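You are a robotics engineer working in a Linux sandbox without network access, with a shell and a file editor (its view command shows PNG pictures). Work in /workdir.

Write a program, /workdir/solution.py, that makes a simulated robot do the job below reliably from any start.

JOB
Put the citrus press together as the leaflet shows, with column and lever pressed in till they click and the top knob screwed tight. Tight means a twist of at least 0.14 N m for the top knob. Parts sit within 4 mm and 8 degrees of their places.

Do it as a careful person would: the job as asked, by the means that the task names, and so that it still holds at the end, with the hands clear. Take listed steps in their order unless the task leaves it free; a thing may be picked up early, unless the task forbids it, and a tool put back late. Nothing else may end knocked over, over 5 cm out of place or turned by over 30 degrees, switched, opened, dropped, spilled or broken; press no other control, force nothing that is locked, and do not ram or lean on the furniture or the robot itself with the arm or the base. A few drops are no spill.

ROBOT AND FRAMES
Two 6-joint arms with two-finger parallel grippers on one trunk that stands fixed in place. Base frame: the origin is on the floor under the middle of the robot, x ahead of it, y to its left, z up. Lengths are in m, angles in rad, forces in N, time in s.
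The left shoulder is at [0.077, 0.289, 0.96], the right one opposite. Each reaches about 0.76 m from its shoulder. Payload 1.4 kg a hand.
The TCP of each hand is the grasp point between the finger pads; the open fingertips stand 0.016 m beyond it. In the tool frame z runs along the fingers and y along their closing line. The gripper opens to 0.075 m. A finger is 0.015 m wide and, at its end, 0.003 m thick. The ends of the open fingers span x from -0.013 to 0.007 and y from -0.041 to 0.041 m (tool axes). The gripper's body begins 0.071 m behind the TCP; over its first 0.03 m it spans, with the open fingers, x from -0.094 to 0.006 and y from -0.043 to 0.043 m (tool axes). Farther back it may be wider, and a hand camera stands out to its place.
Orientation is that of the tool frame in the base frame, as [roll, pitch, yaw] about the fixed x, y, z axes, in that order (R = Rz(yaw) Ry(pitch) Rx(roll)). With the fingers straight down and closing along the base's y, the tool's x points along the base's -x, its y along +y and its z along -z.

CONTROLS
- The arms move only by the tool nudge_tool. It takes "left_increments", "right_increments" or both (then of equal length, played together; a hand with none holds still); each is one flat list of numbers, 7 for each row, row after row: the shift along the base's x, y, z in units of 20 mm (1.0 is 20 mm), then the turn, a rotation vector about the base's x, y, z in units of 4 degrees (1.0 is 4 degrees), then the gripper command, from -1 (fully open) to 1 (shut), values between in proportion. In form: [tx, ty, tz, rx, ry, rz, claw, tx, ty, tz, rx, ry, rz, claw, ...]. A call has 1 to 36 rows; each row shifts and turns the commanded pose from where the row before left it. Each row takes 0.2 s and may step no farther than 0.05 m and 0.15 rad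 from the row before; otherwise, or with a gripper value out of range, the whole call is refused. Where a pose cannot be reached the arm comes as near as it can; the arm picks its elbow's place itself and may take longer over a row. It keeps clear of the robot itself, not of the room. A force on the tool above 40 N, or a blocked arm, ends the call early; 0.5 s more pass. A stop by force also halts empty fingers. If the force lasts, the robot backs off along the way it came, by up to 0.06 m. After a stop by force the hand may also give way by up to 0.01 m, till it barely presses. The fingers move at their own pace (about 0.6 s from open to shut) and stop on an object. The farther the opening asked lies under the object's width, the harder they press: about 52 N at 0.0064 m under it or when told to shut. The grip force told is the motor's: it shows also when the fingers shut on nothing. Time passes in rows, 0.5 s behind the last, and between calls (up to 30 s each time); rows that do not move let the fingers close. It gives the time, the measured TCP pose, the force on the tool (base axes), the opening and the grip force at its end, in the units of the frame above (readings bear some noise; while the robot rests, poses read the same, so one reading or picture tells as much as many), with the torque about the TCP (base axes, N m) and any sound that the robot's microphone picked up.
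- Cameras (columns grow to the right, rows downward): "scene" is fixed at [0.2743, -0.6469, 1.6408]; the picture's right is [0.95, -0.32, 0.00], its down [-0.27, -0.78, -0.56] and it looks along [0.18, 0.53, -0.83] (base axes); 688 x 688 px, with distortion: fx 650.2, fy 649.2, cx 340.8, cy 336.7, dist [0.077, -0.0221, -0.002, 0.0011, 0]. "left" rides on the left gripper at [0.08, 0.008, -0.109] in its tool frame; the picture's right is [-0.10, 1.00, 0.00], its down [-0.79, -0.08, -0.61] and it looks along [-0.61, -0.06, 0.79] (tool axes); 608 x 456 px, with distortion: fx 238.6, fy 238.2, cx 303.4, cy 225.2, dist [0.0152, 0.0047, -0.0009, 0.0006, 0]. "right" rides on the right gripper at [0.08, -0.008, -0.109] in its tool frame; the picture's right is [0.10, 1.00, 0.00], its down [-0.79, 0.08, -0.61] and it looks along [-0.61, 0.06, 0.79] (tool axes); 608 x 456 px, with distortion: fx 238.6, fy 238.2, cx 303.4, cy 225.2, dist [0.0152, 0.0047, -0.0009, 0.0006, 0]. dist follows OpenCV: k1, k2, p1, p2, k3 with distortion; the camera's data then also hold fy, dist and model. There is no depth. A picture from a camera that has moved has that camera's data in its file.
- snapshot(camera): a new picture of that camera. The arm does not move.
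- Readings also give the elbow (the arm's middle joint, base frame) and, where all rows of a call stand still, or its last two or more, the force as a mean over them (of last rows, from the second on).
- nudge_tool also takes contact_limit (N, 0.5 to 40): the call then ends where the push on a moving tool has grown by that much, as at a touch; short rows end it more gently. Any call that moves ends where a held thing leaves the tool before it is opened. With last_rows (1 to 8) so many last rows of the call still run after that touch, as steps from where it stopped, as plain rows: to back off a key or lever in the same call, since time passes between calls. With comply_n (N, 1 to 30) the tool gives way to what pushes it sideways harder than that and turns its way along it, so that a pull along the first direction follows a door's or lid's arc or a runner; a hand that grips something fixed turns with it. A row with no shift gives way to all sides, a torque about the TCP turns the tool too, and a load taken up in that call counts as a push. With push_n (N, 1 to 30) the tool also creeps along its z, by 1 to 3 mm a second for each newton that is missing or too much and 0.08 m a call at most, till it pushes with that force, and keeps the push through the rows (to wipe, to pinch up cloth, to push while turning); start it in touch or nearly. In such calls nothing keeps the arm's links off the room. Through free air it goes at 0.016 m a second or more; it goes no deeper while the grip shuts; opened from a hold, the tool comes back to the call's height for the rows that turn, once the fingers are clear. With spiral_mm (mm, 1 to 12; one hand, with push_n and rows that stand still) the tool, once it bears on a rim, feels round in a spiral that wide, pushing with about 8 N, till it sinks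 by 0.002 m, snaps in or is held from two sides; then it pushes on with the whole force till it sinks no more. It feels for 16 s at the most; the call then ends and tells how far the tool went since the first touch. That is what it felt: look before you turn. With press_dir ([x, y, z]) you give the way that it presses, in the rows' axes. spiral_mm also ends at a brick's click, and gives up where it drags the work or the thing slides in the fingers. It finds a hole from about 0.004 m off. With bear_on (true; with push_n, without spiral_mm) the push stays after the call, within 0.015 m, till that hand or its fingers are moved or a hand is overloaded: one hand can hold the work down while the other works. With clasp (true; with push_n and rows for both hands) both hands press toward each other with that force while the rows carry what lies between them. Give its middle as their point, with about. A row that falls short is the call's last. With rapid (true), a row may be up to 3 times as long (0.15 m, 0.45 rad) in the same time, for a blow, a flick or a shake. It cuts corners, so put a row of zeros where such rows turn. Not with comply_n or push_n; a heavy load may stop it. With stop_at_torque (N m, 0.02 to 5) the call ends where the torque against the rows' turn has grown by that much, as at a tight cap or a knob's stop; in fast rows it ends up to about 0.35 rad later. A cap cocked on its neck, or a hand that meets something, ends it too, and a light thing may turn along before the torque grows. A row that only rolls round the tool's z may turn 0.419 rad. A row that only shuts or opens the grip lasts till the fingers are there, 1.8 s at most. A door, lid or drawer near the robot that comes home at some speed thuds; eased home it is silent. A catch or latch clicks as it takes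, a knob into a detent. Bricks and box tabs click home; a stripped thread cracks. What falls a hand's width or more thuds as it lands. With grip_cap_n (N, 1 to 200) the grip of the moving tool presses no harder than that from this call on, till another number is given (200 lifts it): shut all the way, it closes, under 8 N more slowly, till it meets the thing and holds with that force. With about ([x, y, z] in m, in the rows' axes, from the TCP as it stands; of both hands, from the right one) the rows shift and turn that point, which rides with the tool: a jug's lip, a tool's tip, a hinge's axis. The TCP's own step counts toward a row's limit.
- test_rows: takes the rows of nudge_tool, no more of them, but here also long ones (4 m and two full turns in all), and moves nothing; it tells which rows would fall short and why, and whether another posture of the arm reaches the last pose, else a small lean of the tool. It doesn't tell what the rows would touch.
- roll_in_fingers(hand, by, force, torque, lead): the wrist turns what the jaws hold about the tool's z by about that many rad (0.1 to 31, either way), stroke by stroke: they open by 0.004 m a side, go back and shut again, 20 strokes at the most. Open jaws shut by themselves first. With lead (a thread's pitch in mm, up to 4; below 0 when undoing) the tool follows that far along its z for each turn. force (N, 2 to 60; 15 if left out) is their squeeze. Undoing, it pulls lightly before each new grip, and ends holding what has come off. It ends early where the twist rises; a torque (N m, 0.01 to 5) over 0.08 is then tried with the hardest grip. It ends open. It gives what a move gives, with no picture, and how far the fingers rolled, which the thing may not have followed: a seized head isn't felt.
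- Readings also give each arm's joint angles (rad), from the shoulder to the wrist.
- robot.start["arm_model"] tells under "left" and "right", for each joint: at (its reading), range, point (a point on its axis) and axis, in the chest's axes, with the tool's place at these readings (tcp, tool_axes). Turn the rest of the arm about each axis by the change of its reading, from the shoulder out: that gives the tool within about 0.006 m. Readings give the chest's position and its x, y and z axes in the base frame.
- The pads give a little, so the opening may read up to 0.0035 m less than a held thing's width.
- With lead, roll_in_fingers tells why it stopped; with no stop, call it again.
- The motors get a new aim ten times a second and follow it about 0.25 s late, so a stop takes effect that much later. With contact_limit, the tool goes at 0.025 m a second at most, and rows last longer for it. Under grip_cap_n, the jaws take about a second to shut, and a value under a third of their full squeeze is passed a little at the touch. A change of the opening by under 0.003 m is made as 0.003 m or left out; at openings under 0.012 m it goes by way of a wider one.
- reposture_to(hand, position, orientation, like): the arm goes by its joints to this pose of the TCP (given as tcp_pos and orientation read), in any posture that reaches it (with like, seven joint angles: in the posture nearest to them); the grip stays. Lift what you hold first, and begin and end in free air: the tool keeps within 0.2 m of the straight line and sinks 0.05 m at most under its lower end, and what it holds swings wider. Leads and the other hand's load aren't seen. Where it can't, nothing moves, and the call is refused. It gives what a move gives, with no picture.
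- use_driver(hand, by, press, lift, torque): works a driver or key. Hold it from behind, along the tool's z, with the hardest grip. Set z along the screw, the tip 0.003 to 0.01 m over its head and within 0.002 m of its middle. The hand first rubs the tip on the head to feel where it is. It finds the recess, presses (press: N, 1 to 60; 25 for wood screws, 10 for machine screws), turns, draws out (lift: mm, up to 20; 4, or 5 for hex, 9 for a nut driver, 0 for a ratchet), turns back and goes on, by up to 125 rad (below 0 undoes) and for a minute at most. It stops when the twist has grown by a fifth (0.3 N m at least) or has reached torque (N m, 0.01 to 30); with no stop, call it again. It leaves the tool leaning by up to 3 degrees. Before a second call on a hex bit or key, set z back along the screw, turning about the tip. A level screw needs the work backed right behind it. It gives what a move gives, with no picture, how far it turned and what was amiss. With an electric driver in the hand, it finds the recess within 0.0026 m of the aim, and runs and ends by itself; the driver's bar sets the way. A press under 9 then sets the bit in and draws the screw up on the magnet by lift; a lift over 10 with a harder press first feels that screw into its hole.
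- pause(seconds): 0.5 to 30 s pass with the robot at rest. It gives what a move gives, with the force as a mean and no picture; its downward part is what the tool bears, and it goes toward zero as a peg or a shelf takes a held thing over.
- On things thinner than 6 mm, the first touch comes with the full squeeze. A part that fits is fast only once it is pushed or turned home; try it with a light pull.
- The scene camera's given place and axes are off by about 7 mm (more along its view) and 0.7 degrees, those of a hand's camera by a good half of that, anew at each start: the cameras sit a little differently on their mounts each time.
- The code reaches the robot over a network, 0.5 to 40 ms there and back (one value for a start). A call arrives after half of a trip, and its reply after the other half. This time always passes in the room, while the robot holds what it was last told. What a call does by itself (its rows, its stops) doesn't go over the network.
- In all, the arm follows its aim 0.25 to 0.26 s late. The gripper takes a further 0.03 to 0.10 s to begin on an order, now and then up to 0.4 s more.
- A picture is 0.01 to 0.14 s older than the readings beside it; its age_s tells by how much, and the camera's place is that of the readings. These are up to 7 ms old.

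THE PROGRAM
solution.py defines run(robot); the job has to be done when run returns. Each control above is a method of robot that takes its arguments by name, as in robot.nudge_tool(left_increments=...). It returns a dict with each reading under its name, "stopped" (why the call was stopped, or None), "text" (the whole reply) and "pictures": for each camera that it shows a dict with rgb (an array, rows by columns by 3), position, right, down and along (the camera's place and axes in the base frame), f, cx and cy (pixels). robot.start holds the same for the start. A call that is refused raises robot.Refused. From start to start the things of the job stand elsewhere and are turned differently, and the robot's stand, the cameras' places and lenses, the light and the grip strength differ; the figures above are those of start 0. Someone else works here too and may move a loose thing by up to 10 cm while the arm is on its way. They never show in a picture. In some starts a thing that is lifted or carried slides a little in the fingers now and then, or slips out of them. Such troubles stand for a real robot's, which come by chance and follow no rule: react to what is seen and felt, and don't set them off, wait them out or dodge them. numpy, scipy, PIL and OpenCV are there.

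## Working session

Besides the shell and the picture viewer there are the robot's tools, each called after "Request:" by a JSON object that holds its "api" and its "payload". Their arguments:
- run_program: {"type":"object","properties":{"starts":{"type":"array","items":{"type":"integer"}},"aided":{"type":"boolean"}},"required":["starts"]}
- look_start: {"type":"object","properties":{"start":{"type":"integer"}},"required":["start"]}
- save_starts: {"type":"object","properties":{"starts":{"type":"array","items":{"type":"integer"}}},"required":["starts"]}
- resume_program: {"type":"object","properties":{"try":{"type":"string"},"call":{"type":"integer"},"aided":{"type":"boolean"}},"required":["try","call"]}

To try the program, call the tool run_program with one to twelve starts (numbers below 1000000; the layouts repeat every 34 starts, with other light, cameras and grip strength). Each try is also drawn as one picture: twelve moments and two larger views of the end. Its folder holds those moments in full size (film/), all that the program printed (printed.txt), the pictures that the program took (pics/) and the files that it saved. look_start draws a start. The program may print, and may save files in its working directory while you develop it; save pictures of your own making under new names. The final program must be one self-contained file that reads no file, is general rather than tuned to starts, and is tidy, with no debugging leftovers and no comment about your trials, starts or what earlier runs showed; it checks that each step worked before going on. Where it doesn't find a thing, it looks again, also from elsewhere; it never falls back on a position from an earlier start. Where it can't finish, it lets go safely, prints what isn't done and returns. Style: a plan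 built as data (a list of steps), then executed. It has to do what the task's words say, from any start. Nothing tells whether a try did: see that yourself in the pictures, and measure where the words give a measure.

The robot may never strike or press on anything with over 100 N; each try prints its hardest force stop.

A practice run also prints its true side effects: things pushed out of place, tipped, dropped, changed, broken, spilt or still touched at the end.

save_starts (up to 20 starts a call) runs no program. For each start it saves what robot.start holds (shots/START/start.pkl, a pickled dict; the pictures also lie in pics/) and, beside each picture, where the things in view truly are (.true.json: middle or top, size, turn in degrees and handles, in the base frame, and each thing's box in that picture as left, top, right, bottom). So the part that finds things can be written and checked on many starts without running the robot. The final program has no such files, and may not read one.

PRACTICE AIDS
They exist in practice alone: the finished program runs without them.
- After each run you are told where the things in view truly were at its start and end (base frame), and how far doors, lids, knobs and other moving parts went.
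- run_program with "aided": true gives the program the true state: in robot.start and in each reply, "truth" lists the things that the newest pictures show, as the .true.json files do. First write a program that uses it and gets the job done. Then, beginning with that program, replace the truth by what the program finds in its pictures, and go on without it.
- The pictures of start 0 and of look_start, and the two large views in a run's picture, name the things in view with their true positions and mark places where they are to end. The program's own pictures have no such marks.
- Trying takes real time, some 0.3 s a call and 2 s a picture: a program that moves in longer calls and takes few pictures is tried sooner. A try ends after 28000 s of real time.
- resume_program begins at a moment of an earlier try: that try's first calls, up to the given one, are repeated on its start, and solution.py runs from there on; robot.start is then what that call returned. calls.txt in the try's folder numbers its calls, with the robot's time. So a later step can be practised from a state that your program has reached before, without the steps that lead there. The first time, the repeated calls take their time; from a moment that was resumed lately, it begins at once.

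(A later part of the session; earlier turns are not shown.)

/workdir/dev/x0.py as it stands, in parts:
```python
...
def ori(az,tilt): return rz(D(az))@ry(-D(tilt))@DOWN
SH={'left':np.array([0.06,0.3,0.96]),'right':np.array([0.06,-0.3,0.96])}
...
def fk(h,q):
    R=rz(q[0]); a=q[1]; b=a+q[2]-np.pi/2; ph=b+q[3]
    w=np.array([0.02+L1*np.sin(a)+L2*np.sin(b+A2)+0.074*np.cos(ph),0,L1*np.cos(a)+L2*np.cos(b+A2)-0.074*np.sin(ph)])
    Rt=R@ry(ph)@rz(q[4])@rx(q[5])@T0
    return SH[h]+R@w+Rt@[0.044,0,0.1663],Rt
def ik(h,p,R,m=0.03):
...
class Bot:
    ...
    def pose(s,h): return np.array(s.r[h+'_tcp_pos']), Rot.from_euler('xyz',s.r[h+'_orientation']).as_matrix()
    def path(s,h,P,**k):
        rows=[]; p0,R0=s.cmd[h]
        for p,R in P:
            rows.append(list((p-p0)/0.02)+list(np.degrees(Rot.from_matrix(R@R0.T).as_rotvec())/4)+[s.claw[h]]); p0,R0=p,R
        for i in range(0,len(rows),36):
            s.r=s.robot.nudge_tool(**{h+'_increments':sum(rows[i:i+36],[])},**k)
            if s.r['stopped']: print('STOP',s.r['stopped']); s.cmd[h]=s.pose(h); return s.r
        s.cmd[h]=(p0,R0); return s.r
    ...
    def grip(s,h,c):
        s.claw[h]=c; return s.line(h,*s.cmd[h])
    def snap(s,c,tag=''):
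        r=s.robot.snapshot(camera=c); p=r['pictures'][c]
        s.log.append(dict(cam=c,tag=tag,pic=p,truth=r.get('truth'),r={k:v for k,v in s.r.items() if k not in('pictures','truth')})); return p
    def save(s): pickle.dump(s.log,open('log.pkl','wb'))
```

View /workdir/v/b.png

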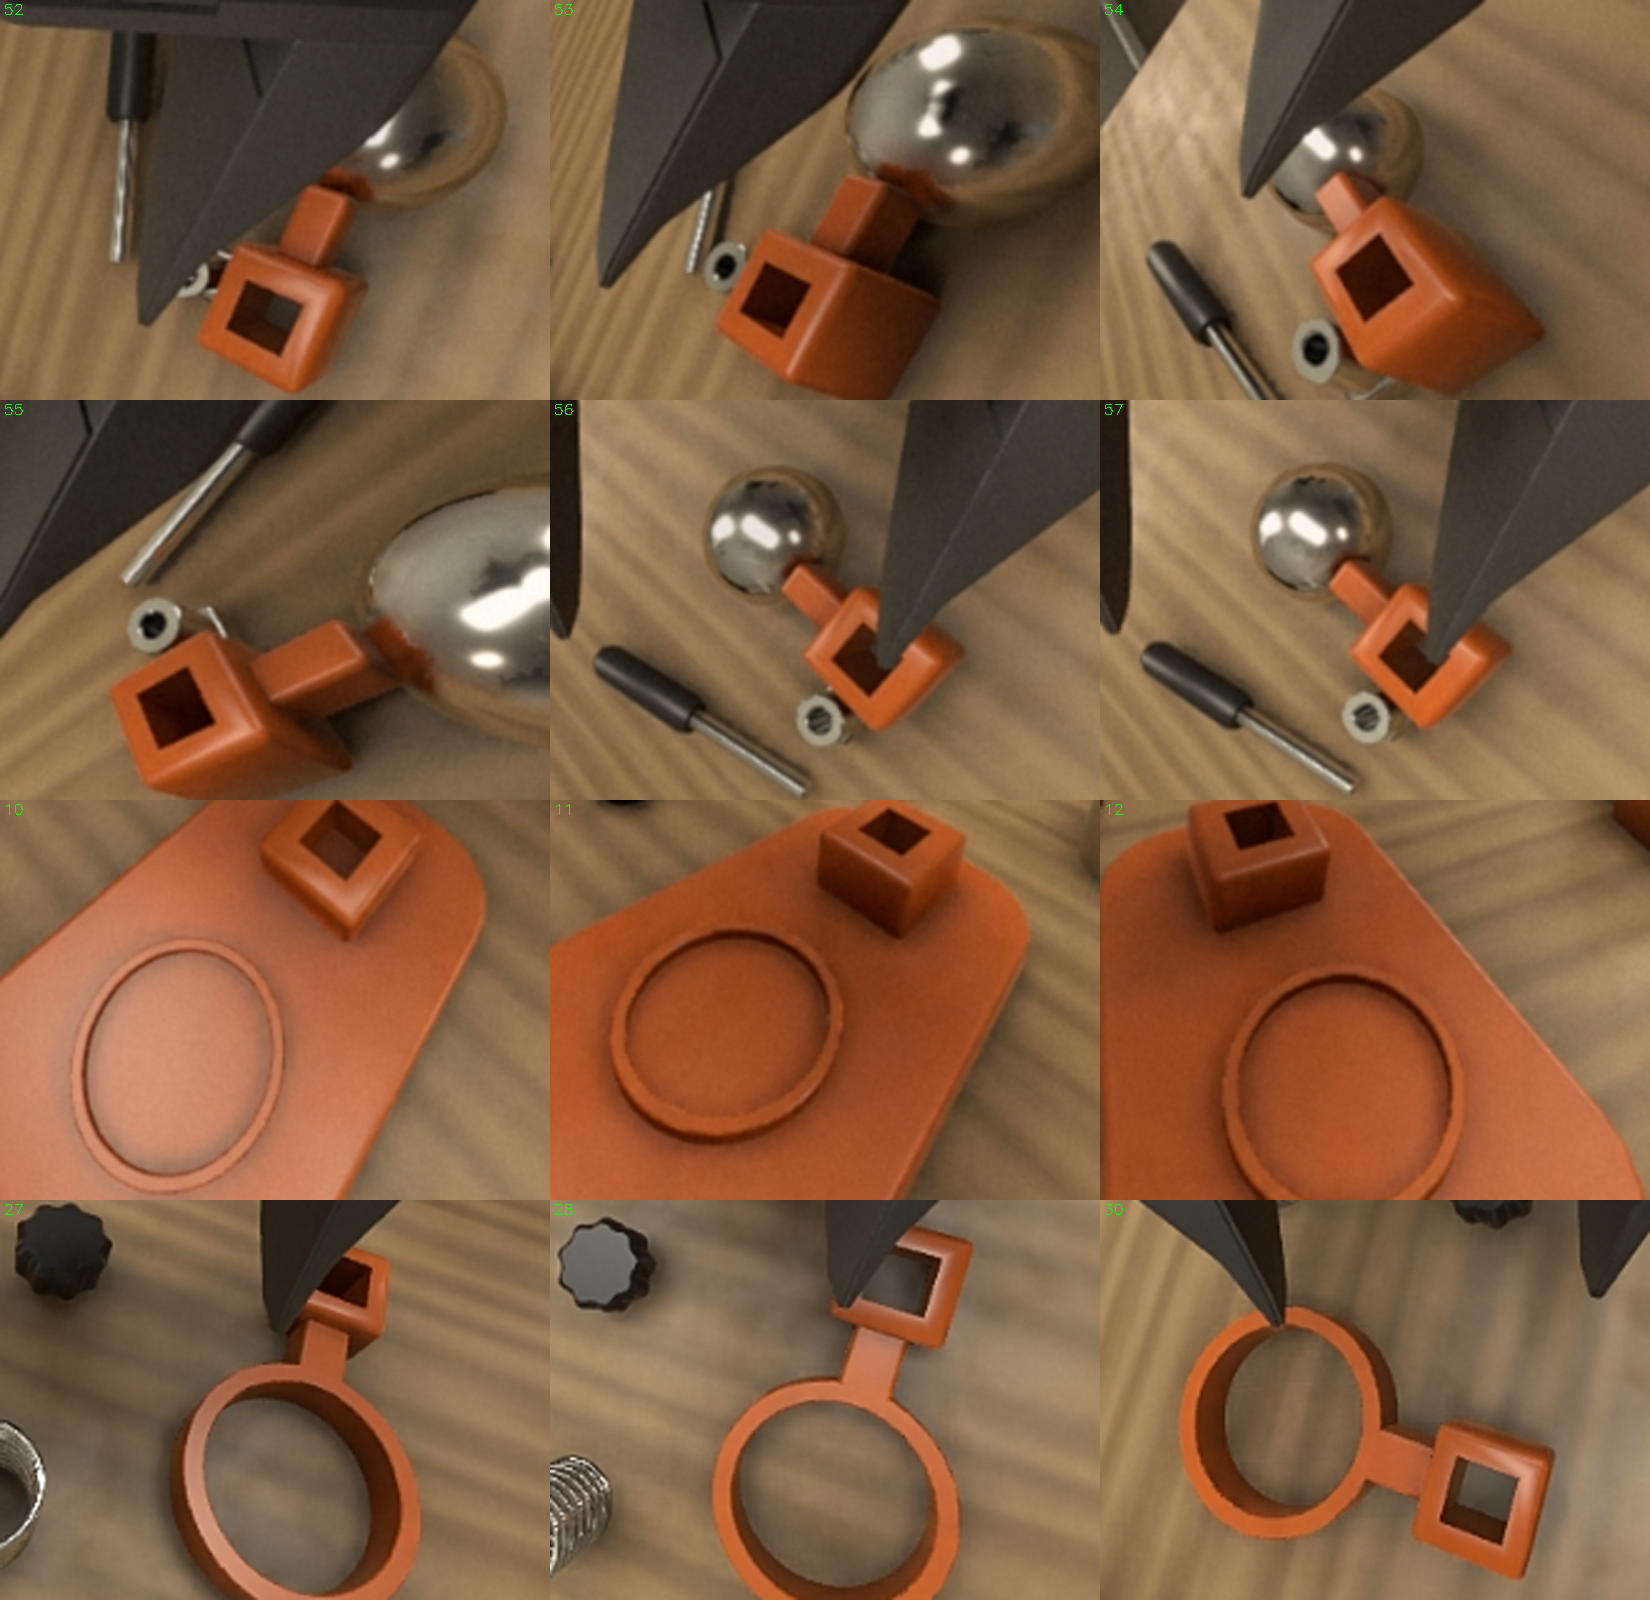

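View /workdir/v/a.png

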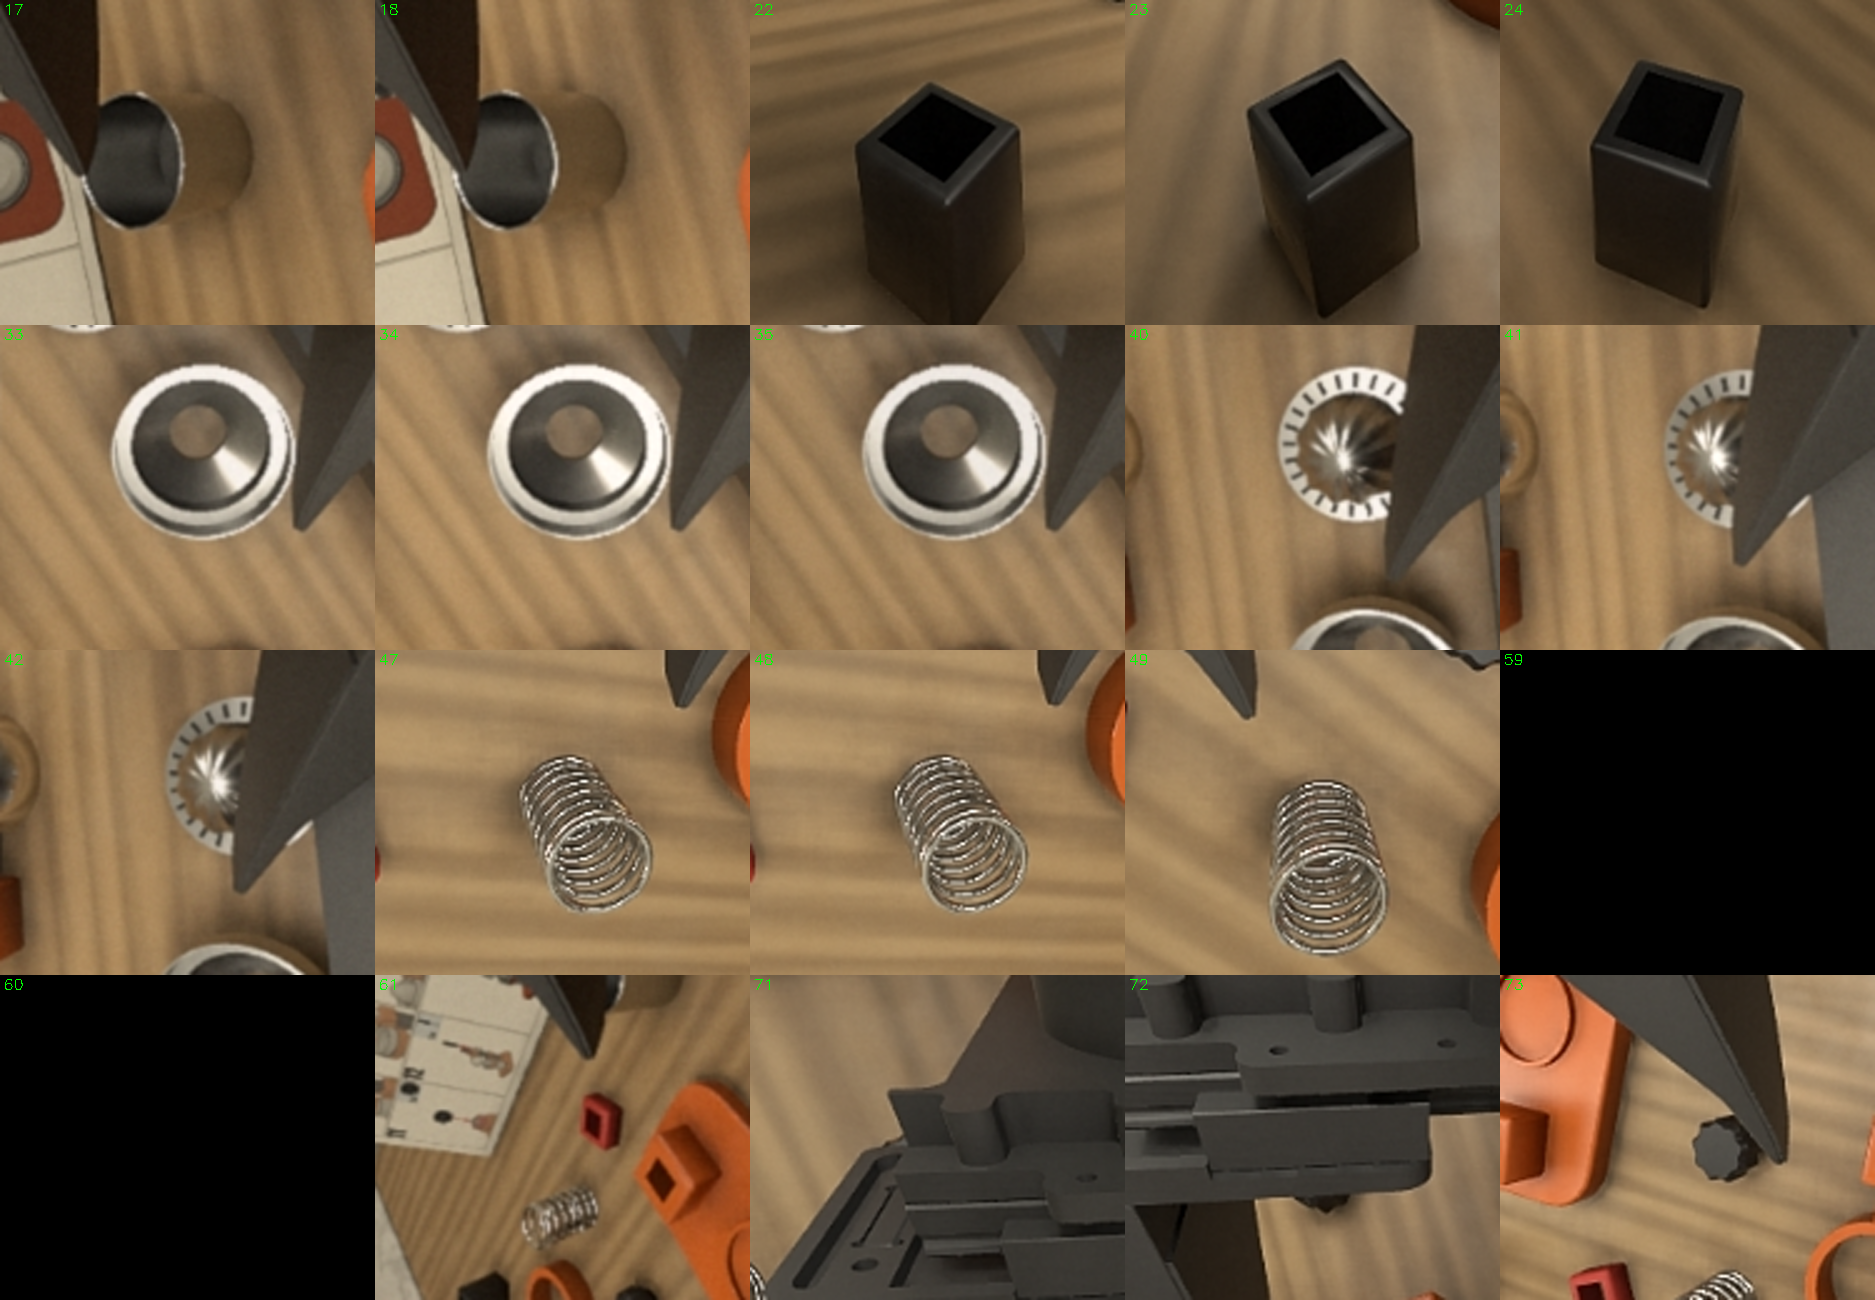

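```bash
cd /workdir; python3 - <<'E'
import pickle,cv2,numpy as np
L=pickle.load(open('runs/005_start19/log.pkl','rb'))
for i,l in enumerate(L[8:45],8):
    r=l['r'];h=l['cam']
    ex={k:v for k,v in r.items() if not k.startswith(('left_','right_','chest','t')) and 'allow' not in k and v}
    print(i,l['tag'],h,r['t'],r[h+'_tcp_pos'],r[h+'_joint angles'],str(ex)[:230])
E
```

```text
8 leaf 0.16 0.135 left 26.2 [0.672, 0.0525, 0.9809] [0.464, 0.988, 0.0, 0.663, 0.513, 1.963, 0.265] {}
9 leaf 0.08 0.05 left 27.9 [0.6306, -0.0262, 0.8976] [0.621, 1.047, 0.0, 0.853, 0.33, 2.08, 0.363] {}
10 press base right 34.6 [0.3837, -0.1169, 0.8716] [0.517, 0.606, 0.0, 1.466, 1.063, 1.576, 0.0] {}
11 press base right 36.6 [0.3275, -0.1488, 0.8803] [0.513, -0.131, 0.0, 2.429, 0.244, 1.567, 0.0] {}
12 press base right 39.6 [0.338, -0.1302, 0.8823] [0.684, 0.202, 0.0, 2.002, 0.829, 2.084, 1.361] {}
13 press base right 44.6 [0.3471, -0.1486, 0.8816] [0.351, 0.197, 0.0, 2.011, 0.824, 1.063, -1.361] {}
14 press base right 50.5 [0.3545, -0.1661, 0.8556] [0.159, 0.332, 0.0, 2.026, 0.805, 1.306, 1.461] {}
15 press base right 52.1 [0.3471, -0.1584, 0.8549] [0.211, 0.147, 0.0, 2.272, 0.613, 1.326, 2.051] {'right hand out of reach, approached as far as the arm can': 'row 5 (row 5: joint 6 at its end (1 is at the shoulder); short by 0.003 m and 0.087 rad)'}
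16 press base right 52.9 [0.3472, -0.1588, 0.8549] [0.211, 0.147, 0.0, 2.272, 0.614, 1.326, 2.051] {'right hand out of reach, approached as far as the arm can': 'row 1 (row 1: joint 6 at its end (1 is at the shoulder); short by 0.003 m and 0.105 rad)'}
17 juice cup right 55.6 [0.4201, -0.1979, 0.8663] [-0.024, 0.216, 0.0, 2.651, -0.499, 1.096, 2.056] {'right hand out of reach, approached as far as the arm can': 'row 3 (row 3: joint 6 at its end (1 is at the shoulder); short by 0.028 m and 0.087 rad)'}
18 juice cup right 56.4 [0.4194, -0.1987, 0.8642] [-0.026, 0.222, 0.0, 2.651, -0.496, 1.094, 2.054] {'right hand out of reach, approached as far as the arm can': 'row 1 (row 1: joint 6 at its end (1 is at the shoulder); short by 0.001 m and 0.105 rad)'}
19 juice cup right 59.8 [0.4206, -0.1704, 0.8609] [0.03, 1.059, 0.0, 1.07, 1.489, 0.833, 0.215] {'right hand out of reach, approached as far as the arm can': 'row 14 (row 14: joint 4 at its end (1 is at the shoulder); short by 0.002 m and 0.105 rad)'}
20 juice cup right 62.9 [0.4117, -0.1988, 0.8645] [-0.155, 0.391, 0.0, 2.405, -0.028, 0.668, 2.044] {'right hand out of reach, approached as far as the arm can': 'row 13 (row 13: joint 6 at its end (1 is at the shoulder); short by 0.0 m and 0.052 rad)'}
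21 juice cup right 63.7 [0.4097, -0.199, 0.8648] [-0.157, 0.384, 0.0, 2.421, -0.04, 0.67, 2.051] {'right hand out of reach, approached as far as the arm can': 'row 1 (row 1: joint 6 at its end (1 is at the shoulder); short by 0.004 m and 0.122 rad)'}
22 square spacer left 69.6 [0.5268, 0.2167, 0.8425] [0.175, 0.529, 0.0, 1.791, 0.215, 1.566, -0.005] {}
23 square spacer left 72.5 [0.5206, 0.1982, 0.8428] [0.127, 0.757, 0.0, 1.333, 0.88, 1.075, -1.229] {}
24 square spacer left 77.5 [0.5266, 0.2355, 0.8435] [0.227, 0.75, 0.0, 1.346, 0.871, 2.065, 1.222] {}
25 square spacer left 83.5 [0.504, 0.191, 0.8413] [0.429, 0.801, 0.0, 1.33, 1.011, 1.834, -1.576] {}
26 square spacer left 84.8 [0.5044, 0.1981, 0.8421] [0.394, 0.628, 0.0, 1.628, 0.768, 1.806, -2.056] {'left hand out of reach, approached as far as the arm can': 'row 4 (row 4: joint 6 at its end (1 is at the shoulder); short by 0.002 m and 0.052 rad)'}
27 ring arm left 87.4 [0.4354, 0.0447, 0.8338] [0.75, 0.859, 0.0, 1.227, 1.197, 1.754, -2.012] {}
28 ring arm left 89.3 [0.3778, 0.0748, 0.8382] [0.874, 0.323, 0.0, 2.293, 0.117, 1.944, -1.913] {}
29 ring arm left 90.3 [0.3792, 0.0742, 0.8393] [0.85, 0.293, 0.0, 2.34, 0.063, 1.899, -2.049] {'left hand out of reach, approached as far as the arm can': 'row 2 (row 2: joint 6 at its end (1 is at the shoulder); short by 0.002 m and 0.105 rad)'}
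30 ring arm left 93.9 [0.3725, 0.0625, 0.8433] [0.846, 1.112, 0.0, 0.869, 1.534, 1.981, -0.265] {'left hand out of reach, approached as far as the arm can': 'row 15 (row 15: joint 4 at its end (1 is at the shoulder); short by 0.002 m and 0.105 rad)'}
31 ring arm left 97.7 [0.3626, 0.0547, 0.8233] [1.04, 0.609, 0.0, 1.977, 0.595, 2.272, -2.054] {'left hand out of reach, approached as far as the arm can': 'row 16 (row 16: joint 6 at its end (1 is at the shoulder); short by 0.001 m and 0.052 rad)'}
32 ring arm left 98.4 [0.3627, 0.0547, 0.8235] [1.04, 0.609, 0.0, 1.977, 0.595, 2.272, -2.054] {'left hand out of reach, approached as far as the arm can': 'row 1 (row 1: joint 6 at its end (1 is at the shoulder); short by 0.003 m and 0.122 rad)'}
33 juice funnel right 103.5 [0.2021, -0.3692, 0.8947] [-1.335, 0.23, 0.0, 2.447, 1.134, 0.948, 0.771] {'right hand out of reach, approached as far as the arm can': "row 4 (row 4: the arm would meet the robot's body; short by 0.006 m and 0.017 rad)"}
34 juice funnel right 104.2 [0.2018, -0.3685, 0.8944] [-1.335, 0.23, 0.0, 2.447, 1.134, 0.949, 0.768] {'right hand out of reach, approached as far as the arm can': "row 1 (row 1: the arm would meet the robot's body; short by 0.005 m and 0.087 rad)"}
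35 juice funnel right 105.0 [0.2018, -0.3685, 0.8944] [-1.333, 0.23, 0.0, 2.447, 1.134, 0.949, 0.77] {'right hand out of reach, approached as far as the arm can': "row 1 (row 1: the arm would meet the robot's body; short by 0.001 m and 0.105 rad)"}
36 juice funnel right 110.0 [0.2021, -0.3319, 0.8937] [-0.014, 0.581, 0.0, 1.958, 1.475, 1.749, -0.007] {}
37 juice funnel right 111.2 [0.2015, -0.3374, 0.8889] [-0.145, 0.661, 0.0, 1.909, 1.511, 1.676, 0.017] {'right hand out of reach, approached as far as the arm can': 'row 3 (row 3: joint 4 at its end (1 is at the shoulder); short by 0.002 m and 0.105 rad)'}
38 juice funnel right 114.0 [0.2018, -0.309, 0.8932] [-0.71, 0.503, 0.0, 2.185, 1.351, 1.138, 0.41] {'right hand out of reach, approached as far as the arm can': "row 11 (row 11: the arm would meet the robot's body; short by 0.002 m and 0.087 rad)"}
39 juice funnel right 114.7 [0.2018, -0.3089, 0.8933] [-0.71, 0.503, 0.0, 2.185, 1.351, 1.138, 0.41] {'right hand out of reach, approached as far as the arm can': "row 1 (row 1: the arm would meet the robot's body; short by 0.003 m and 0.105 rad)"}
40 strainer cone right 118.2 [0.2096, -0.4362, 0.8872] [-1.251, 0.555, 0.0, 1.993, 1.319, 1.012, 0.304] {}
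41 strainer cone right 119.4 [0.1978, -0.428, 0.8875] [-1.319, 0.44, 0.0, 2.124, 1.218, 0.951, 0.138] {'right hand out of reach, approached as far as the arm can': "row 3 (row 3: the arm would meet the robot's body; short by 0.004 m and 0.07 rad)"}
42 strainer cone right 120.2 [0.1981, -0.4277, 0.8873] [-1.319, 0.44, 0.0, 2.126, 1.216, 0.948, 0.14] {'right hand out of reach, approached as far as the arm can': "row 1 (row 1: the arm would meet the robot's body; short by 0.002 m and 0.105 rad)"}
43 strainer cone right 122.8 [0.2073, -0.4135, 0.8856] [-0.794, 0.675, 0.0, 1.768, 1.524, 1.335, -0.325] {'right hand out of reach, approached as far as the arm can': 'row 10 (row 10: joint 4 at its end (1 is at the shoulder); short by 0.002 m and 0.052 rad)'}
44 strainer cone right 123.5 [0.2064, -0.4155, 0.8848] [-0.819, 0.684, 0.0, 1.766, 1.525, 1.321, -0.316] {'right hand out of reach, approached as far as the arm can': 'row 1 (row 1: joint 4 at its end (1 is at the shoulder); short by 0.002 m and 0.052 rad)'}
```

```bash
cd /workdir
python3 - <<'E'
import pickle,cv2,numpy as np
from scipy.optimize import least_squares
from scipy.spatial.transform import Rotation as Rot
np.set_printoptions(precision=2,suppress=True,linewidth=150)
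L=pickle.load(open('runs/005_start19/log.pkl','rb'))
def pts(t):
    s=np.array(t['size'])/2;n=t['name']; a=np.linspace(0,2*np.pi,48)
    if n in('juice cup','return spring'): P=np.array([[s[0]*np.cos(x),s[0]*np.sin(x),z] for x in a for z in(-s[2],s[2])])
    elif n in('square spacer','rubber buffer'): P=np.array([[x,y,z] for x in(-1,1) for y in(-1,1) for z in(-1,1)])*(s-0.0005)
    elif n=='top knob': P=np.array([[s[0]*np.cos(x),s[0]*np.sin(x),z] for x in a for z in(-0.002,s[2])])
    else: return None
    return P@Rot.from_euler('z',t['yaw'],degrees=True).as_matrix().T+t['centre']
print(L[10]['truth'][:2])
for i,l in enumerate(L):
    p=l['pic']; R=np.array([p['right'],p['down'],p['along']]).T; K=np.array([[p['f'],0,p['cx']],[0,p['fy'],p['cy']],[0,0,1]])
    T=[(pts(t),np.array(t['box'])) for t in l['truth'] if pts(t) is not None and 'box' in t and min(t['box'])>2 and t['box'][2]<605 and t['box'][3]<453]
    if len(T)<4: continue
    def res(x):
        Rn=Rot.from_rotvec(x[:3]).as_matrix()@R; o=p['position']+x[3:6]; e=[]
        for P,b in T:
            u=cv2.projectPoints((P-o)@Rn,np.zeros(3),np.zeros(3),K,p['dist'])[0][:,0]
            e+=list(np.r_[u.min(0)-x[6],u.max(0)+x[6]]-b)
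        return np.array(e)
    s=least_squares(res,np.zeros(7))
    r=l['r'];h=l['cam']; tcp=np.array(r[h+'_tcp_pos'])
    dt=Rot.from_rotvec(s.x[:3]).apply(tcp-p['position'])+p['position']+s.x[3:6]-tcp
    print(i,h,len(T),'rms',np.round(s.fun.std(),2),'rot',np.degrees(s.x[:3]),'cam',s.x[3:6]*1e3,'tcp',dt*1e3,np.array(r[h+'_joint angles']))
E
```

```text
[{'name': 'press base', 'centre': [0.346, -0.137, 0.762], 'size': [0.131, 0.19, 0.045], 'yaw': -91.0, 'tilt': 0, 'foot_top_z': [0.74, 0.785]}, {'name': 'juice cup', 'centre': [0.516, -0.209, 0.766], 'size': [0.056, 0.056, 0.052], 'yaw': 11.0, 'tilt': 0, 'foot_top_z': [0.74, 0.792]}]
```

```bash
cd /workdir; cat > dev/boxcal.py <<'E'
import pickle,cv2,numpy as np,json
from scipy.optimize import least_squares
from scipy.spatial.transform import Rotation as Rot
np.set_printoptions(precision=1,suppress=True,linewidth=150)
def pts(t):
    s=np.array(t['size'])/2;n=t['name']; a=np.linspace(0,2*np.pi,48)
    if n in('juice cup','return spring'): P=np.array([[s[0]*np.cos(x),s[0]*np.sin(x),z] for x in a for z in(-s[2],s[2])])
    elif n in('square spacer','rubber buffer'): P=np.array([[x,y,z] for x in(-1,1) for y in(-1,1) for z in(-1,1)])*(s-0.0005)
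    elif n=='top knob': P=np.array([[s[0]*np.cos(x),s[0]*np.sin(x),z] for x in a for z in(-0.002,s[2])])
    elif n=='juice funnel': P=np.array([[r*np.cos(x),r*np.sin(x),z] for x in a for r,z in((s[0],s[2]),(s[0],s[2]-0.012))])
    elif n=='strainer cone': P=np.array([[r*np.cos(x),r*np.sin(x),z] for x in a for r,z in((s[0],-s[2]),(0.004,s[2]))])
    else: return None
    return P@Rot.from_euler('z',t['yaw'],degrees=True).as_matrix().T+t['centre']
for i in range(14):
  S=pickle.load(open(f'shots/{i}/start.pkl','rb'))
  for h in ('left','right','scene'):
    p=S['pictures'][h]; R=np.array([p['right'],p['down'],p['along']]).T; K=np.array([[p['f'],0,p['cx']],[0,p['fy'],p['cy']],[0,0,1]])
    H,W=p['rgb'].shape[:2]
    T=[(pts(t),np.array(t['box'])) for t in json.load(open(f'shots/{i}/pics/000_{h}.true.json'))['things'] if pts(t) is not None and min(t['box'])>2 and t['box'][2]<W-3 and t['box'][3]<H-3]
    if len(T)<4: continue
    def res(x):
        Rn=Rot.from_rotvec(x[:3]).as_matrix()@R; o=p['position']+x[3:6]; e=[]
        for P,b in T:
            u=cv2.projectPoints((P-o)@Rn,np.zeros(3),np.zeros(3),K,p['dist'])[0][:,0]
            e+=list(np.r_[u.min(0)-x[6],u.max(0)+x[6]]-b)
        return np.array(e)
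    s=least_squares(res,np.zeros(7),loss='soft_l1')
    tcp=np.array(S.get(h+'_tcp_pos',[0.45,-0.1,0.74]))
    dt=Rot.from_rotvec(s.x[:3]).apply(tcp-p['position'])+p['position']+s.x[3:6]-tcp
    print(i,h,len(T),'rms',np.round(s.fun.std(),2),'rot',np.degrees(s.x[:3]),'cam',s.x[3:6]*1e3,'tcp',dt*1e3,round(s.x[6],1))
E
python3 dev/boxcal.py
```

```text
Traceback (most recent call last):
  File "/workdir/dev/boxcal.py", line 19, in <module>
    T=[(pts(t),np.array(t['box'])) for t in json.load(open(f'shots/{i}/pics/000_{h}.true.json'))['things'] if pts(t) is not None and min(t['box'])>2 and t['box'][2]<W-3 and t['box'][3]<H-3]
                                                                                                                                         ~^^^^^^^
KeyError: 'box'
```

```bash
cd /workdir; sed -i "s/if pts(t) is not None and min/if pts(t) is not None and 'box' in t and min/" dev/boxcal.py; python3 dev/boxcal.py
```

```text
0 left 6 rms 2.91 rot [ 1.1 -1.3 -1.1] cam [ 3.4 -0.8 -5.7] tcp [ 5.7 -0.3 -4. ] -0.3
0 right 4 rms 1.62 rot [-0.4  0.3  2.4] cam [ 7.2 -4.8  0.5] tcp [ 6.3 -2.2 -0. ] -0.4
0 scene 7 rms 0.98 rot [-1.1 -1.   0.2] cam [ -2.7  11.6 -12.5] tcp [ 11.1  -4.3 -19.2] -0.4
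1 left 6 rms 5.3 rot [ 1.4 -1.1  0.1] cam [ -4.7 -11.6   4.5] tcp [-2.6 -8.8  5.9] -0.3
1 right 4 rms 4.56 rot [-3.7  6.8 -1.9] cam [-16.3  27.4 106.1] tcp [-29.8  17.6  97.4] -0.1
1 scene 7 rms 1.66 rot [0.1 1.  0.3] cam [23.4 -7.3  7. ] tcp [ 4.1 -4.7  5.2] -0.0
2 left 6 rms 1.25 rot [ 0.6 -1.2 -4.4] cam [2.1 3.1 0.8] tcp [ 3.5 -1.9  2.4] 0.0
2 scene 7 rms 1.17 rot [-0.4 -0.5  0.5] cam [-14.5 -12.1 -22.2] tcp [  6.2 -17.4 -10.1] -0.2
3 left 4 rms 3.31 rot [12.7 14.9  8. ] cam [  44.  -133.7  170.9] tcp [ 11.9 -98.7 156.3] 0.4
3 right 4 rms 7.08 rot [-2.7 -3.8  0.9] cam [ -1.8  -5.5 -13.6] tcp [ 5.3 -9.4 -8.2] -0.0
3 scene 6 rms 3.97 rot [0.8 1.8 0.1] cam [ 4.5  8.  19.2] tcp [-19.9  20.5  -6.3] 0.1
4 left 4 rms 0.63 rot [-0.9  6.   2.4] cam [17.6  9.1 15.9] tcp [ 6.2 10.3  8.2] 0.2
4 right 7 rms 0.71 rot [-1.1 -2.9  3.3] cam [-7.  -6.4 -6.6] tcp [-2.  -3.6 -2.5] -0.2
4 scene 7 rms 0.96 rot [ 0.2  0.  -0. ] cam [ 3.5  4.3 -1.5] tcp [3.3 6.9 1.8] 0.2
5 left 5 rms 0.83 rot [ 1.3 -2.4 -0.4] cam [-14.7  -5.8   2.8] tcp [-10.4  -3.9   6. ] -0.2
5 right 6 rms 0.67 rot [ 0.5 -3.8 -0.1] cam [-5.9  5.6 -7.5] tcp [ 1.2  6.4 -1.8] -0.2
5 scene 7 rms 3.64 rot [ 0.5 -0.2 -0.2] cam [-8.3 -5.1 -5.2] tcp [-2.6  1.4  3.9] -0.2
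6 left 6 rms 0.72 rot [-0.6 -1.8 -1.8] cam [-2.1 -0.2 -3. ] tcp [ 0.9 -3.9 -0.4] 0.0
6 right 4 rms 7.54 rot [-0.7  0.4  1.9] cam [-3.   3.4  9.8] tcp [-4.1  4.6  9.1] 0.3
6 scene 7 rms 0.53 rot [0.2 0.1 0.2] cam [-15.2  -5.1   1.3] tcp [-15.4   2.7  -2.8] -0.1
7 left 5 rms 2.28 rot [ 0.4 -5.2 -4.2] cam [-12.2   0.5  -5.9] tcp [-3.2 -4.9  1.7] -0.2
7 right 6 rms 0.6 rot [0.2 2.8 0. ] cam [ 3.7  2.  11.5] tcp [-1.7  2.5  7.7] -0.0
7 scene 7 rms 0.42 rot [-0.2  1.8 -0. ] cam [19.8 -2.7 -0.4] tcp [-15.7  -7.3  -8. ] 0.0
8 left 5 rms 0.63 rot [-2.1 -3.9  1.2] cam [-13.8  -4.1  -6. ] tcp [-6.2 -6.3 -0. ] -0.2
8 scene 5 rms 6.33 rot [-0.3  0.  -0.4] cam [-2.5  6.6 -3.4] tcp [ 0.8  1.3 -6.3] -0.6
9 right 5 rms 0.7 rot [ 0.4 -0.4  3.1] cam [ 5.1 -9.7 -9.3] tcp [ 5.3 -4.5 -8.8] 0.1
9 scene 6 rms 3.7 rot [ 0.4 -0.5  0.1] cam [ -0.8 -16.7   7.8] tcp [ 9.9 -8.3 10.1] -0.2
10 left 5 rms 1.02 rot [ 0.3 -1.9 -2.5] cam [ -4.6  -0.1 -10.8] tcp [-1.4 -3.1 -8.1] -0.2
10 right 7 rms 1.38 rot [ 0.9  2.  -1.6] cam [ 1.6 -0.5  9.5] tcp [-2.1 -1.2  6.8] -0.1
10 scene 5 rms 3.49 rot [ 1.  -0.5 -0. ] cam [  2.5   4.7 -18.4] tcp [ 8.7 16.8 -0.6] -0.5
11 right 5 rms 0.71 rot [ 0.2 -1.1 -2.4] cam [-8.3 -1.7 -0.5] tcp [-6.1 -4.8  1. ] -0.1
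11 scene 7 rms 2.23 rot [ 0.7 -0.   0.3] cam [-4.6 -6.8  0. ] tcp [-9.2  6.8 13.9] -0.2
12 left 5 rms 2.71 rot [-1.7 -2.2  2.2] cam [-19.5 -10.6 -17.4] tcp [-14.9 -10.8 -13.9] -0.2
12 right 6 rms 2.24 rot [-0.7 -0.9 -2.4] cam [-10.5  12.1  -2.4] tcp [-8.7  7.3 -1.2] -0.4
12 scene 6 rms 4.64 rot [ 1.4 -0.9 -0.5] cam [  2.8 -10.9 -26.4] tcp [26.7  6.7  6.9] -0.5
13 left 6 rms 0.89 rot [-0.8 -1.1  2.7] cam [-15.   -4.4   5.4] tcp [-12.7  -2.1   7. ] -0.0
13 right 6 rms 0.87 rot [ 1.7 -0.1  2.9] cam [-4.2 -4.7  3.6] tcp [-4.4  2.6  4.1] -0.2
13 scene 7 rms 1.06 rot [-0.5 -0.3 -0.5] cam [-19.5 -18.8  33.1] tcp [  1.6 -39.3  24.8] 0.1
```

```bash
cd /workdir; cat >> dev/x0.py <<'E'
    def jpath(s,h,Q):
        P=[]; q0=ik(h,*s.cmd[h],m=-0.1)
        for q in Q:
            n=1
            while True:
                F=[fk(h,q0+(q-q0)*u) for u in np.arange(n+1)/n]
                if all(np.linalg.norm(a[0]-b[0])<0.04 and Rot.from_matrix(a[1]@b[1].T).magnitude()<0.14 for a,b in zip(F,F[1:])): break
                n+=1
            P+=F[1:]; q0=q
        return P
    def rows(s,h,P):
        rows=[]; p0,R0=s.cmd[h]
        for p,R in P:
            rows+=list((p-p0)/0.02)+list(np.degrees(Rot.from_matrix(R@R0.T).as_rotvec())/4)+[s.claw[h]]; p0,R0=p,R
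        return rows
    def goto(s,h,p,R,zmin=0.83):
        q=ik(h,p,R)
        if q is None: return False
        q0=ik(h,*s.cmd[h],m=-0.1)
        vias=[[],[np.r_[(q[0]+q0[0])/2,0.35,1.5,1.0,0,(q[5]+q0[5])/2]],[np.r_[q0[0],0.35,1.5,1.0,0,q0[5]],np.r_[q[0],0.35,1.5,1.0,0,q[5]]]]
        z=min(zmin,p[2]-0.002,s.cmd[h][0][2]-0.002)
        for v in vias:
            P=s.jpath(h,v+[q]); 
            if all(a[2]>z and (a+B@[0.08,0,-0.109])[2]>z-0.02 and not ((a+B@[0.08,0,-0.109])[0]<0.17 and (a+B@[0.08,0,-0.109])[2]<0.97) and a[0]>0.19 for a,B in P):
                s.path(h,P+[P[-1]])
                if np.linalg.norm(s.pose(h)[0]-p)>0.012 or any('reach' in k for k in s.r):
                    print('short',[(k,v) for k,v in s.r.items() if 'reach' in k],s.pose(h)[0]); s.cmd[h]=s.pose(h); return False
                return True
        return False
E
cat > dev/e2.py <<'E'
def run(robot):
    b=Bot(robot); T={t['name']:t for t in robot.start['truth']}
    park={'left':([0.3,0.5,1.0],ori(30,20)),'right':([0.3,-0.6,1.0],ori(-40,20))}
    for h in SH:
        b.goto(h,[0.5,0.35*(1 if h=='left' else -1),1.15],ori(0,75))
        for c in (-1,-0.5,0,0.5,1,-1): b.grip(h,c); b.snap(h,'fingers')
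    # one gripper seen by the other
    b.goto('left',[0.40,0.10,1.0],ori(-30,0))
    for p,R in (([0.42,-0.10,1.12],ori(60,70)),([0.42,-0.10,1.04],ori(60,70)),([0.42,-0.1,1.2],ori(60,60)),([0.52,-0.05,1.1],ori(80,60))):
        if b.goto('right',p,R): b.snap('right','other')
    b.goto('right',[0.42,-0.10,1.10],ori(60,70))
    for az in (-75,-120,15,60):
        if b.goto('left',[0.40,0.12,0.98],ori(az,0)): b.snap('right','other'); b.snap('scene','other')
    for h in SH: b.goto(h,*park[h])
    for name,t in T.items():
        if 'leaf' in name: continue
        c=np.array(t['centre']); h='left' if c[1]>-0.03 else 'right'; o='left' if h=='right' else 'right'
        if abs(b.cmd[o][0][1])<0.45: b.goto(o,*park[o])
        az0=np.degrees(np.arctan2(*(c-SH[h])[1::-1]))
        big=max(t['size'])>0.1
        for da,tilt,off in ((-100,-15,16),(-100,35,10),(-50,40,10),(0,5,12),(0,45,10),(50,40,10),(100,35,10),(100,-15,16)):
            R=ori(az0+da,tilt); d=R@[-np.sin(D(off)),0,np.cos(D(off))]
            for dist in np.arange(0.21 if big else 0.15,0.4,0.01):
                cam=c-d*dist; p=cam-R@[0.08,0,-0.109]
                if p[2]>0.83 and cam[2]>0.84: break
            if p[0]>0.56 or not b.goto(h,p,R): print('no',name,da,tilt); continue
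            b.snap(h,name)
    b.save()
E
cat dev/x0.py dev/e2.py > solution.py
```

```text
(no output)
```

Request:
{"api": "run_program", "payload": {"starts": [19,3], "aided": true}}

```text
start 19: the program ran to its end; ended at 279 s after 188 calls; force stops 0; side effects: none; picture: runs/006_start19/film.png
truly, at the start (base frame, m): press base middle [0.346, -0.137, 0.762], turned -91.0 degrees; juice cup middle [0.516, -0.209, 0.766], turned 11.0 degrees; square spacer middle [0.517, 0.217, 0.76], turned -57.0 degrees; ring arm middle [0.407, 0.114, 0.753], turned 86.0 degrees; juice funnel middle [0.214, -0.313, 0.761], turned -88.0 degrees; strainer cone middle [0.213, -0.415, 0.76], turned -10.0 degrees; return spring middle [0.474, 0.015, 0.764], turned -11.0 degrees; press head middle [0.367, -0.4, 0.762], turned -6.0 degrees; rubber buffer middle [0.493, -0.074, 0.748], turned -66.0 degrees; square column middle [0.222, 0.11, 0.75], turned 95.0 degrees; top knob middle [0.377, 0.009, 0.752], turned 57.0 degrees; press lever middle [0.46, -0.417, 0.751], turned -168.0 degrees; press leaflet middle [0.696, -0.107, 0.873], turned -91.0 degrees
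truly, at the end (base frame, m): press base middle [0.346, -0.137, 0.762], turned -91.0 degrees; juice cup middle [0.518, -0.155, 0.766], turned 14.0 degrees; ring arm middle [0.407, 0.114, 0.753], turned 86.0 degrees; juice funnel middle [0.214, -0.313, 0.761], turned -88.0 degrees; strainer cone middle [0.213, -0.415, 0.76], turned -10.0 degrees; return spring middle [0.474, 0.015, 0.764], turned -11.0 degrees; press head middle [0.367, -0.4, 0.762], turned -6.0 degrees; rubber buffer middle [0.493, -0.074, 0.748], turned -66.0 degrees; square column middle [0.222, 0.11, 0.75], turned 95.0 degrees; top knob middle [0.377, 0.009, 0.752], turned 57.0 degrees; press lever middle [0.46, -0.417, 0.751], turned -168.0 degrees; mint bottle middle [0.44, 0.655, 0.81], turned -55.0 degrees; press leaflet middle [0.696, -0.107, 0.873], turned -91.0 degrees; berry bottle middle [0.52, 0.745, 0.81], turned -115.0 degrees; pourer block middle [0.325, 0.845, 0.749], turned -90.0 degrees
no press base -100 35
no press base 100 35
no juice cup 0 5
no square spacer 0 5
short [('right hand out of reach, approached as far as the arm can', "row 9 (row 9: the arm would meet the robot's body; short by 0.004 m and 0.017 rad)")] [ 0.2169 -0.387   0.8492]
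no juice funnel -100 -15
no juice funnel -100 35
no juice funnel -50 40
no juice funnel 0 5
no juice funnel 0 45
no juice funnel 50 40
no juice funnel 100 35
short [('right hand out of reach, approached as far as the arm can', "row 26 (row 26: the arm would meet the robot's body; short by 0.01 m and 0.07 rad)")] [ 0.2186 -0.2639  0.8387]
no juice funnel 100 -15
no strainer cone -100 -15
no strainer cone -100 35
short [('right hand out of reach, approached as far as the arm can', "row 24 (row 24: the arm would meet the robot's body; short by 0.006 m and 0.035 rad)")] [ 0.2216 -0.4218  0.8326]
no strainer cone -50 40
no strainer cone 0 45
no strainer cone 50 40
no strainer cone 100 35
no return spring -100 35
no return spring 0 5
no return spring 100 35
no press head -100 35
no press head 100 35
no rubber buffer -100 35
no rubber buffer 0 5
no rubber buffer 100 35
no square column -100 -15
no square column -100 35
no square column 0 45
no square column 50 40
no square column 100 35

start 3: the program ran to its end; ended at 269 s after 176 calls; force stops 0; side effects: none; picture: runs/006_start3/film.png
truly, at the start (base frame, m): press base middle [0.432, -0.039, 0.762], turned -79.0 degrees; juice cup middle [0.432, -0.217, 0.766], turned 128.0 degrees; square spacer middle [0.46, 0.1, 0.76], turned -71.0 degrees; ring arm middle [0.384, 0.249, 0.753], turned 176.0 degrees; juice funnel middle [0.257, -0.044, 0.761], turned 10.0 degrees; strainer cone middle [0.542, -0.185, 0.76], turned 159.0 degrees; return spring middle [0.619, 0.085, 0.764], turned 47.0 degrees; press head middle [0.413, -0.349, 0.762], turned 12.0 degrees; rubber buffer middle [0.537, 0.166, 0.748], turned -112.0 degrees; square column middle [0.272, 0.222, 0.75], turned 104.0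 degrees; top knob middle [0.249, -0.24, 0.752], turned 52.0 degrees; press lever middle [0.539, -0.325, 0.751], turned -166.0 degrees
truly, at the end (base frame, m): press base middle [0.432, -0.039, 0.762], turned -79.0 degrees; juice cup middle [0.432, -0.217, 0.766], turned 128.0 degrees; square spacer middle [0.46, 0.1, 0.76], turned -71.0 degrees; ring arm middle [0.384, 0.249, 0.753], turned 176.0 degrees; juice funnel middle [0.257, -0.044, 0.761], turned 10.0 degrees; strainer cone middle [0.542, -0.185, 0.76], turned 159.0 degrees; return spring middle [0.619, 0.085, 0.764], turned 47.0 degrees; press head middle [0.413, -0.349, 0.762], turned 12.0 degrees; rubber buffer middle [0.537, 0.166, 0.748], turned -112.0 degrees; square column middle [0.272, 0.222, 0.75], turned 104.0 degrees; top knob middle [0.249, -0.24, 0.752], turned 52.0 degrees; press lever middle [0.539, -0.325, 0.751], turned -166.0 degrees; press leaflet middle [0.769, -0.062, 0.873], turned -90.0 degrees
no press base -100 35
short [] [ 0.3929 -0.0663  0.8499]
no press base 0 45
short [] [ 0.4361 -0.0635  0.878 ]
no press base 50 40
no press base 100 35
no ring arm -100 35
no ring arm 100 35
no juice funnel -50 40
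short [('right hand out of reach, approached as far as the arm can', "row 8 (row 8: the arm would meet the robot's body; short by 0.004 m and 0.017 rad)")] [ 0.2638 -0.0353  0.8405]
no juice funnel 0 45
short [('right hand out of reach, approached as far as the arm can', "row 11 (row 11: the arm would meet the robot's body; short by 0.031 m and 0.07 rad)")] [ 0.2294 -0.0058  0.8502]
no juice funnel 100 -15
no strainer cone -100 35
no strainer cone 0 5
no strainer cone 100 35
no return spring -100 -15
no return spring -100 35
no return spring -50 40
no return spring 0 5
no return spring 0 45
no return spring 50 40
no return spring 100 35
no return spring 100 -15
no press head -100 35
no press head 100 35
no rubber buffer -100 35
no rubber buffer 0 5
no rubber buffer 100 35
short [('left hand out of reach, approached as far as the arm can', "row 26 (row 26: the arm would meet the robot's body; short by 0.003 m and 0.052 rad)")] [0.2503 0.183  0.8346]
no square column -100 -15
no square column -100 35
no square column 0 45
no square column 50 40
no square column 100 35
no top knob -100 35
no top knob -50 40
no top knob 0 45
no top knob 100 35
short [('right hand out of reach, approached as far as the arm can', "row 15 (row 15: the arm would meet the robot's body; short by 0.018 m and 0.052 rad)")] [ 0.243  -0.1891  0.8383]
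no top knob 100 -15
no press lever -100 35
no press lever 0 5
no press lever 100 35
```

```bash
cd /workdir; cat > dev/show.py <<'E'
import pickle,cv2,numpy as np,sys
# show.py run scale cols idx...
L=pickle.load(open(sys.argv[1]+'/log.pkl','rb')); sc,cols=float(sys.argv[2]),int(sys.argv[3]); ims=[]
for i in map(int,sys.argv[4:]):
    im=np.ascontiguousarray(L[i]['pic']['rgb'][...,::-1]); im=cv2.resize(im,None,fx=sc,fy=sc,interpolation=cv2.INTER_CUBIC if sc>1 else cv2.INTER_AREA); cv2.putText(im,f"{i} {L[i]['tag']}",(3,14),0,0.5,(0,255,0),1); ims.append(im)
H=max(i.shape[0] for i in ims); W=max(i.shape[1] for i in ims)
ims=[np.pad(i,((0,H-i.shape[0]),(0,W-i.shape[1]),(0,0))) for i in ims]
while len(ims)%cols: ims.append(ims[0]*0)
cv2.imwrite('v/a.png',np.vstack([np.hstack(ims[i:i+cols]) for i in range(0,len(ims),cols)]))
E
python3 -c "
import pickle,itertools
for r in ('006_start19','006_start3'):
  L=pickle.load(open(f'runs/{r}/log.pkl','rb')); print([(k[0],k[1],[i for i,_ in g]) for k,g in itertools.groupby(enumerate(L),lambda x:(x[1]['tag'],x[1]['cam'][0]))])
"; python3 dev/show.py runs/006_start3 1 3 0 2 4 12 13 15 16 18 20
```

```text
[('fingers', 'l', [0, 1, 2, 3, 4, 5]), ('fingers', 'r', [6, 7, 8, 9, 10, 11]), ('other', 'r', [12, 13, 14, 15, 16]), ('other', 's', [17]), ('other', 'r', [18]), ('other', 's', [19]), ('other', 'r', [20]), ('other', 's', [21]), ('other', 'r', [22]), ('other', 's', [23]), ('press base', 'r', [24, 25, 26, 27, 28, 29]), ('juice cup', 'r', [30, 31, 32, 33, 34, 35, 36]), ('square spacer', 'l', [37, 38, 39, 40, 41, 42, 43]), ('ring arm', 'l', [44, 45, 46, 47, 48, 49, 50, 51]), ('strainer cone', 'r', [52, 53]), ('return spring', 'l', [54, 55, 56, 57, 58]), ('press head', 'r', [59, 60, 61, 62, 63, 64]), ('rubber buffer', 'r', [65, 66, 67, 68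, 69]), ('square column', 'l', [70, 71, 72]), ('top knob', 'l', [73, 74, 75, 76, 77, 78, 79, 80]), ('press lever', 'r', [81, 82, 83, 84, 85, 86, 87, 88])]
[('fingers', 'l', [0, 1, 2, 3, 4, 5]), ('fingers', 'r', [6, 7, 8, 9, 10, 11]), ('other', 'r', [12, 13, 14, 15, 16]), ('other', 's', [17]), ('other', 'r', [18]), ('other', 's', [19]), ('other', 'r', [20]), ('other', 's', [21]), ('other', 'r', [22]), ('other', 's', [23]), ('press base', 'r', [24, 25, 26, 27]), ('juice cup', 'r', [28, 29, 30, 31, 32, 33, 34, 35]), ('square spacer', 'l', [36, 37, 38, 39, 40, 41, 42, 43]), ('ring arm', 'l', [44, 45, 46, 47, 48, 49]), ('juice funnel', 'r', [50, 51, 52, 53, 54]), ('strainer cone', 'r', [55, 56, 57, 58, 59]), ('press head', 'r', [60, 61, 62, 63, 64, 65]), ('rubber buffer', 'l', [66, 67, 68, 69, 70]), ('square column', 'l', [71, 72, 73]), ('top knob', 'r', [74, 75, 76]), ('press lever', 'r', [77, 78, 79, 80, 81])]
```

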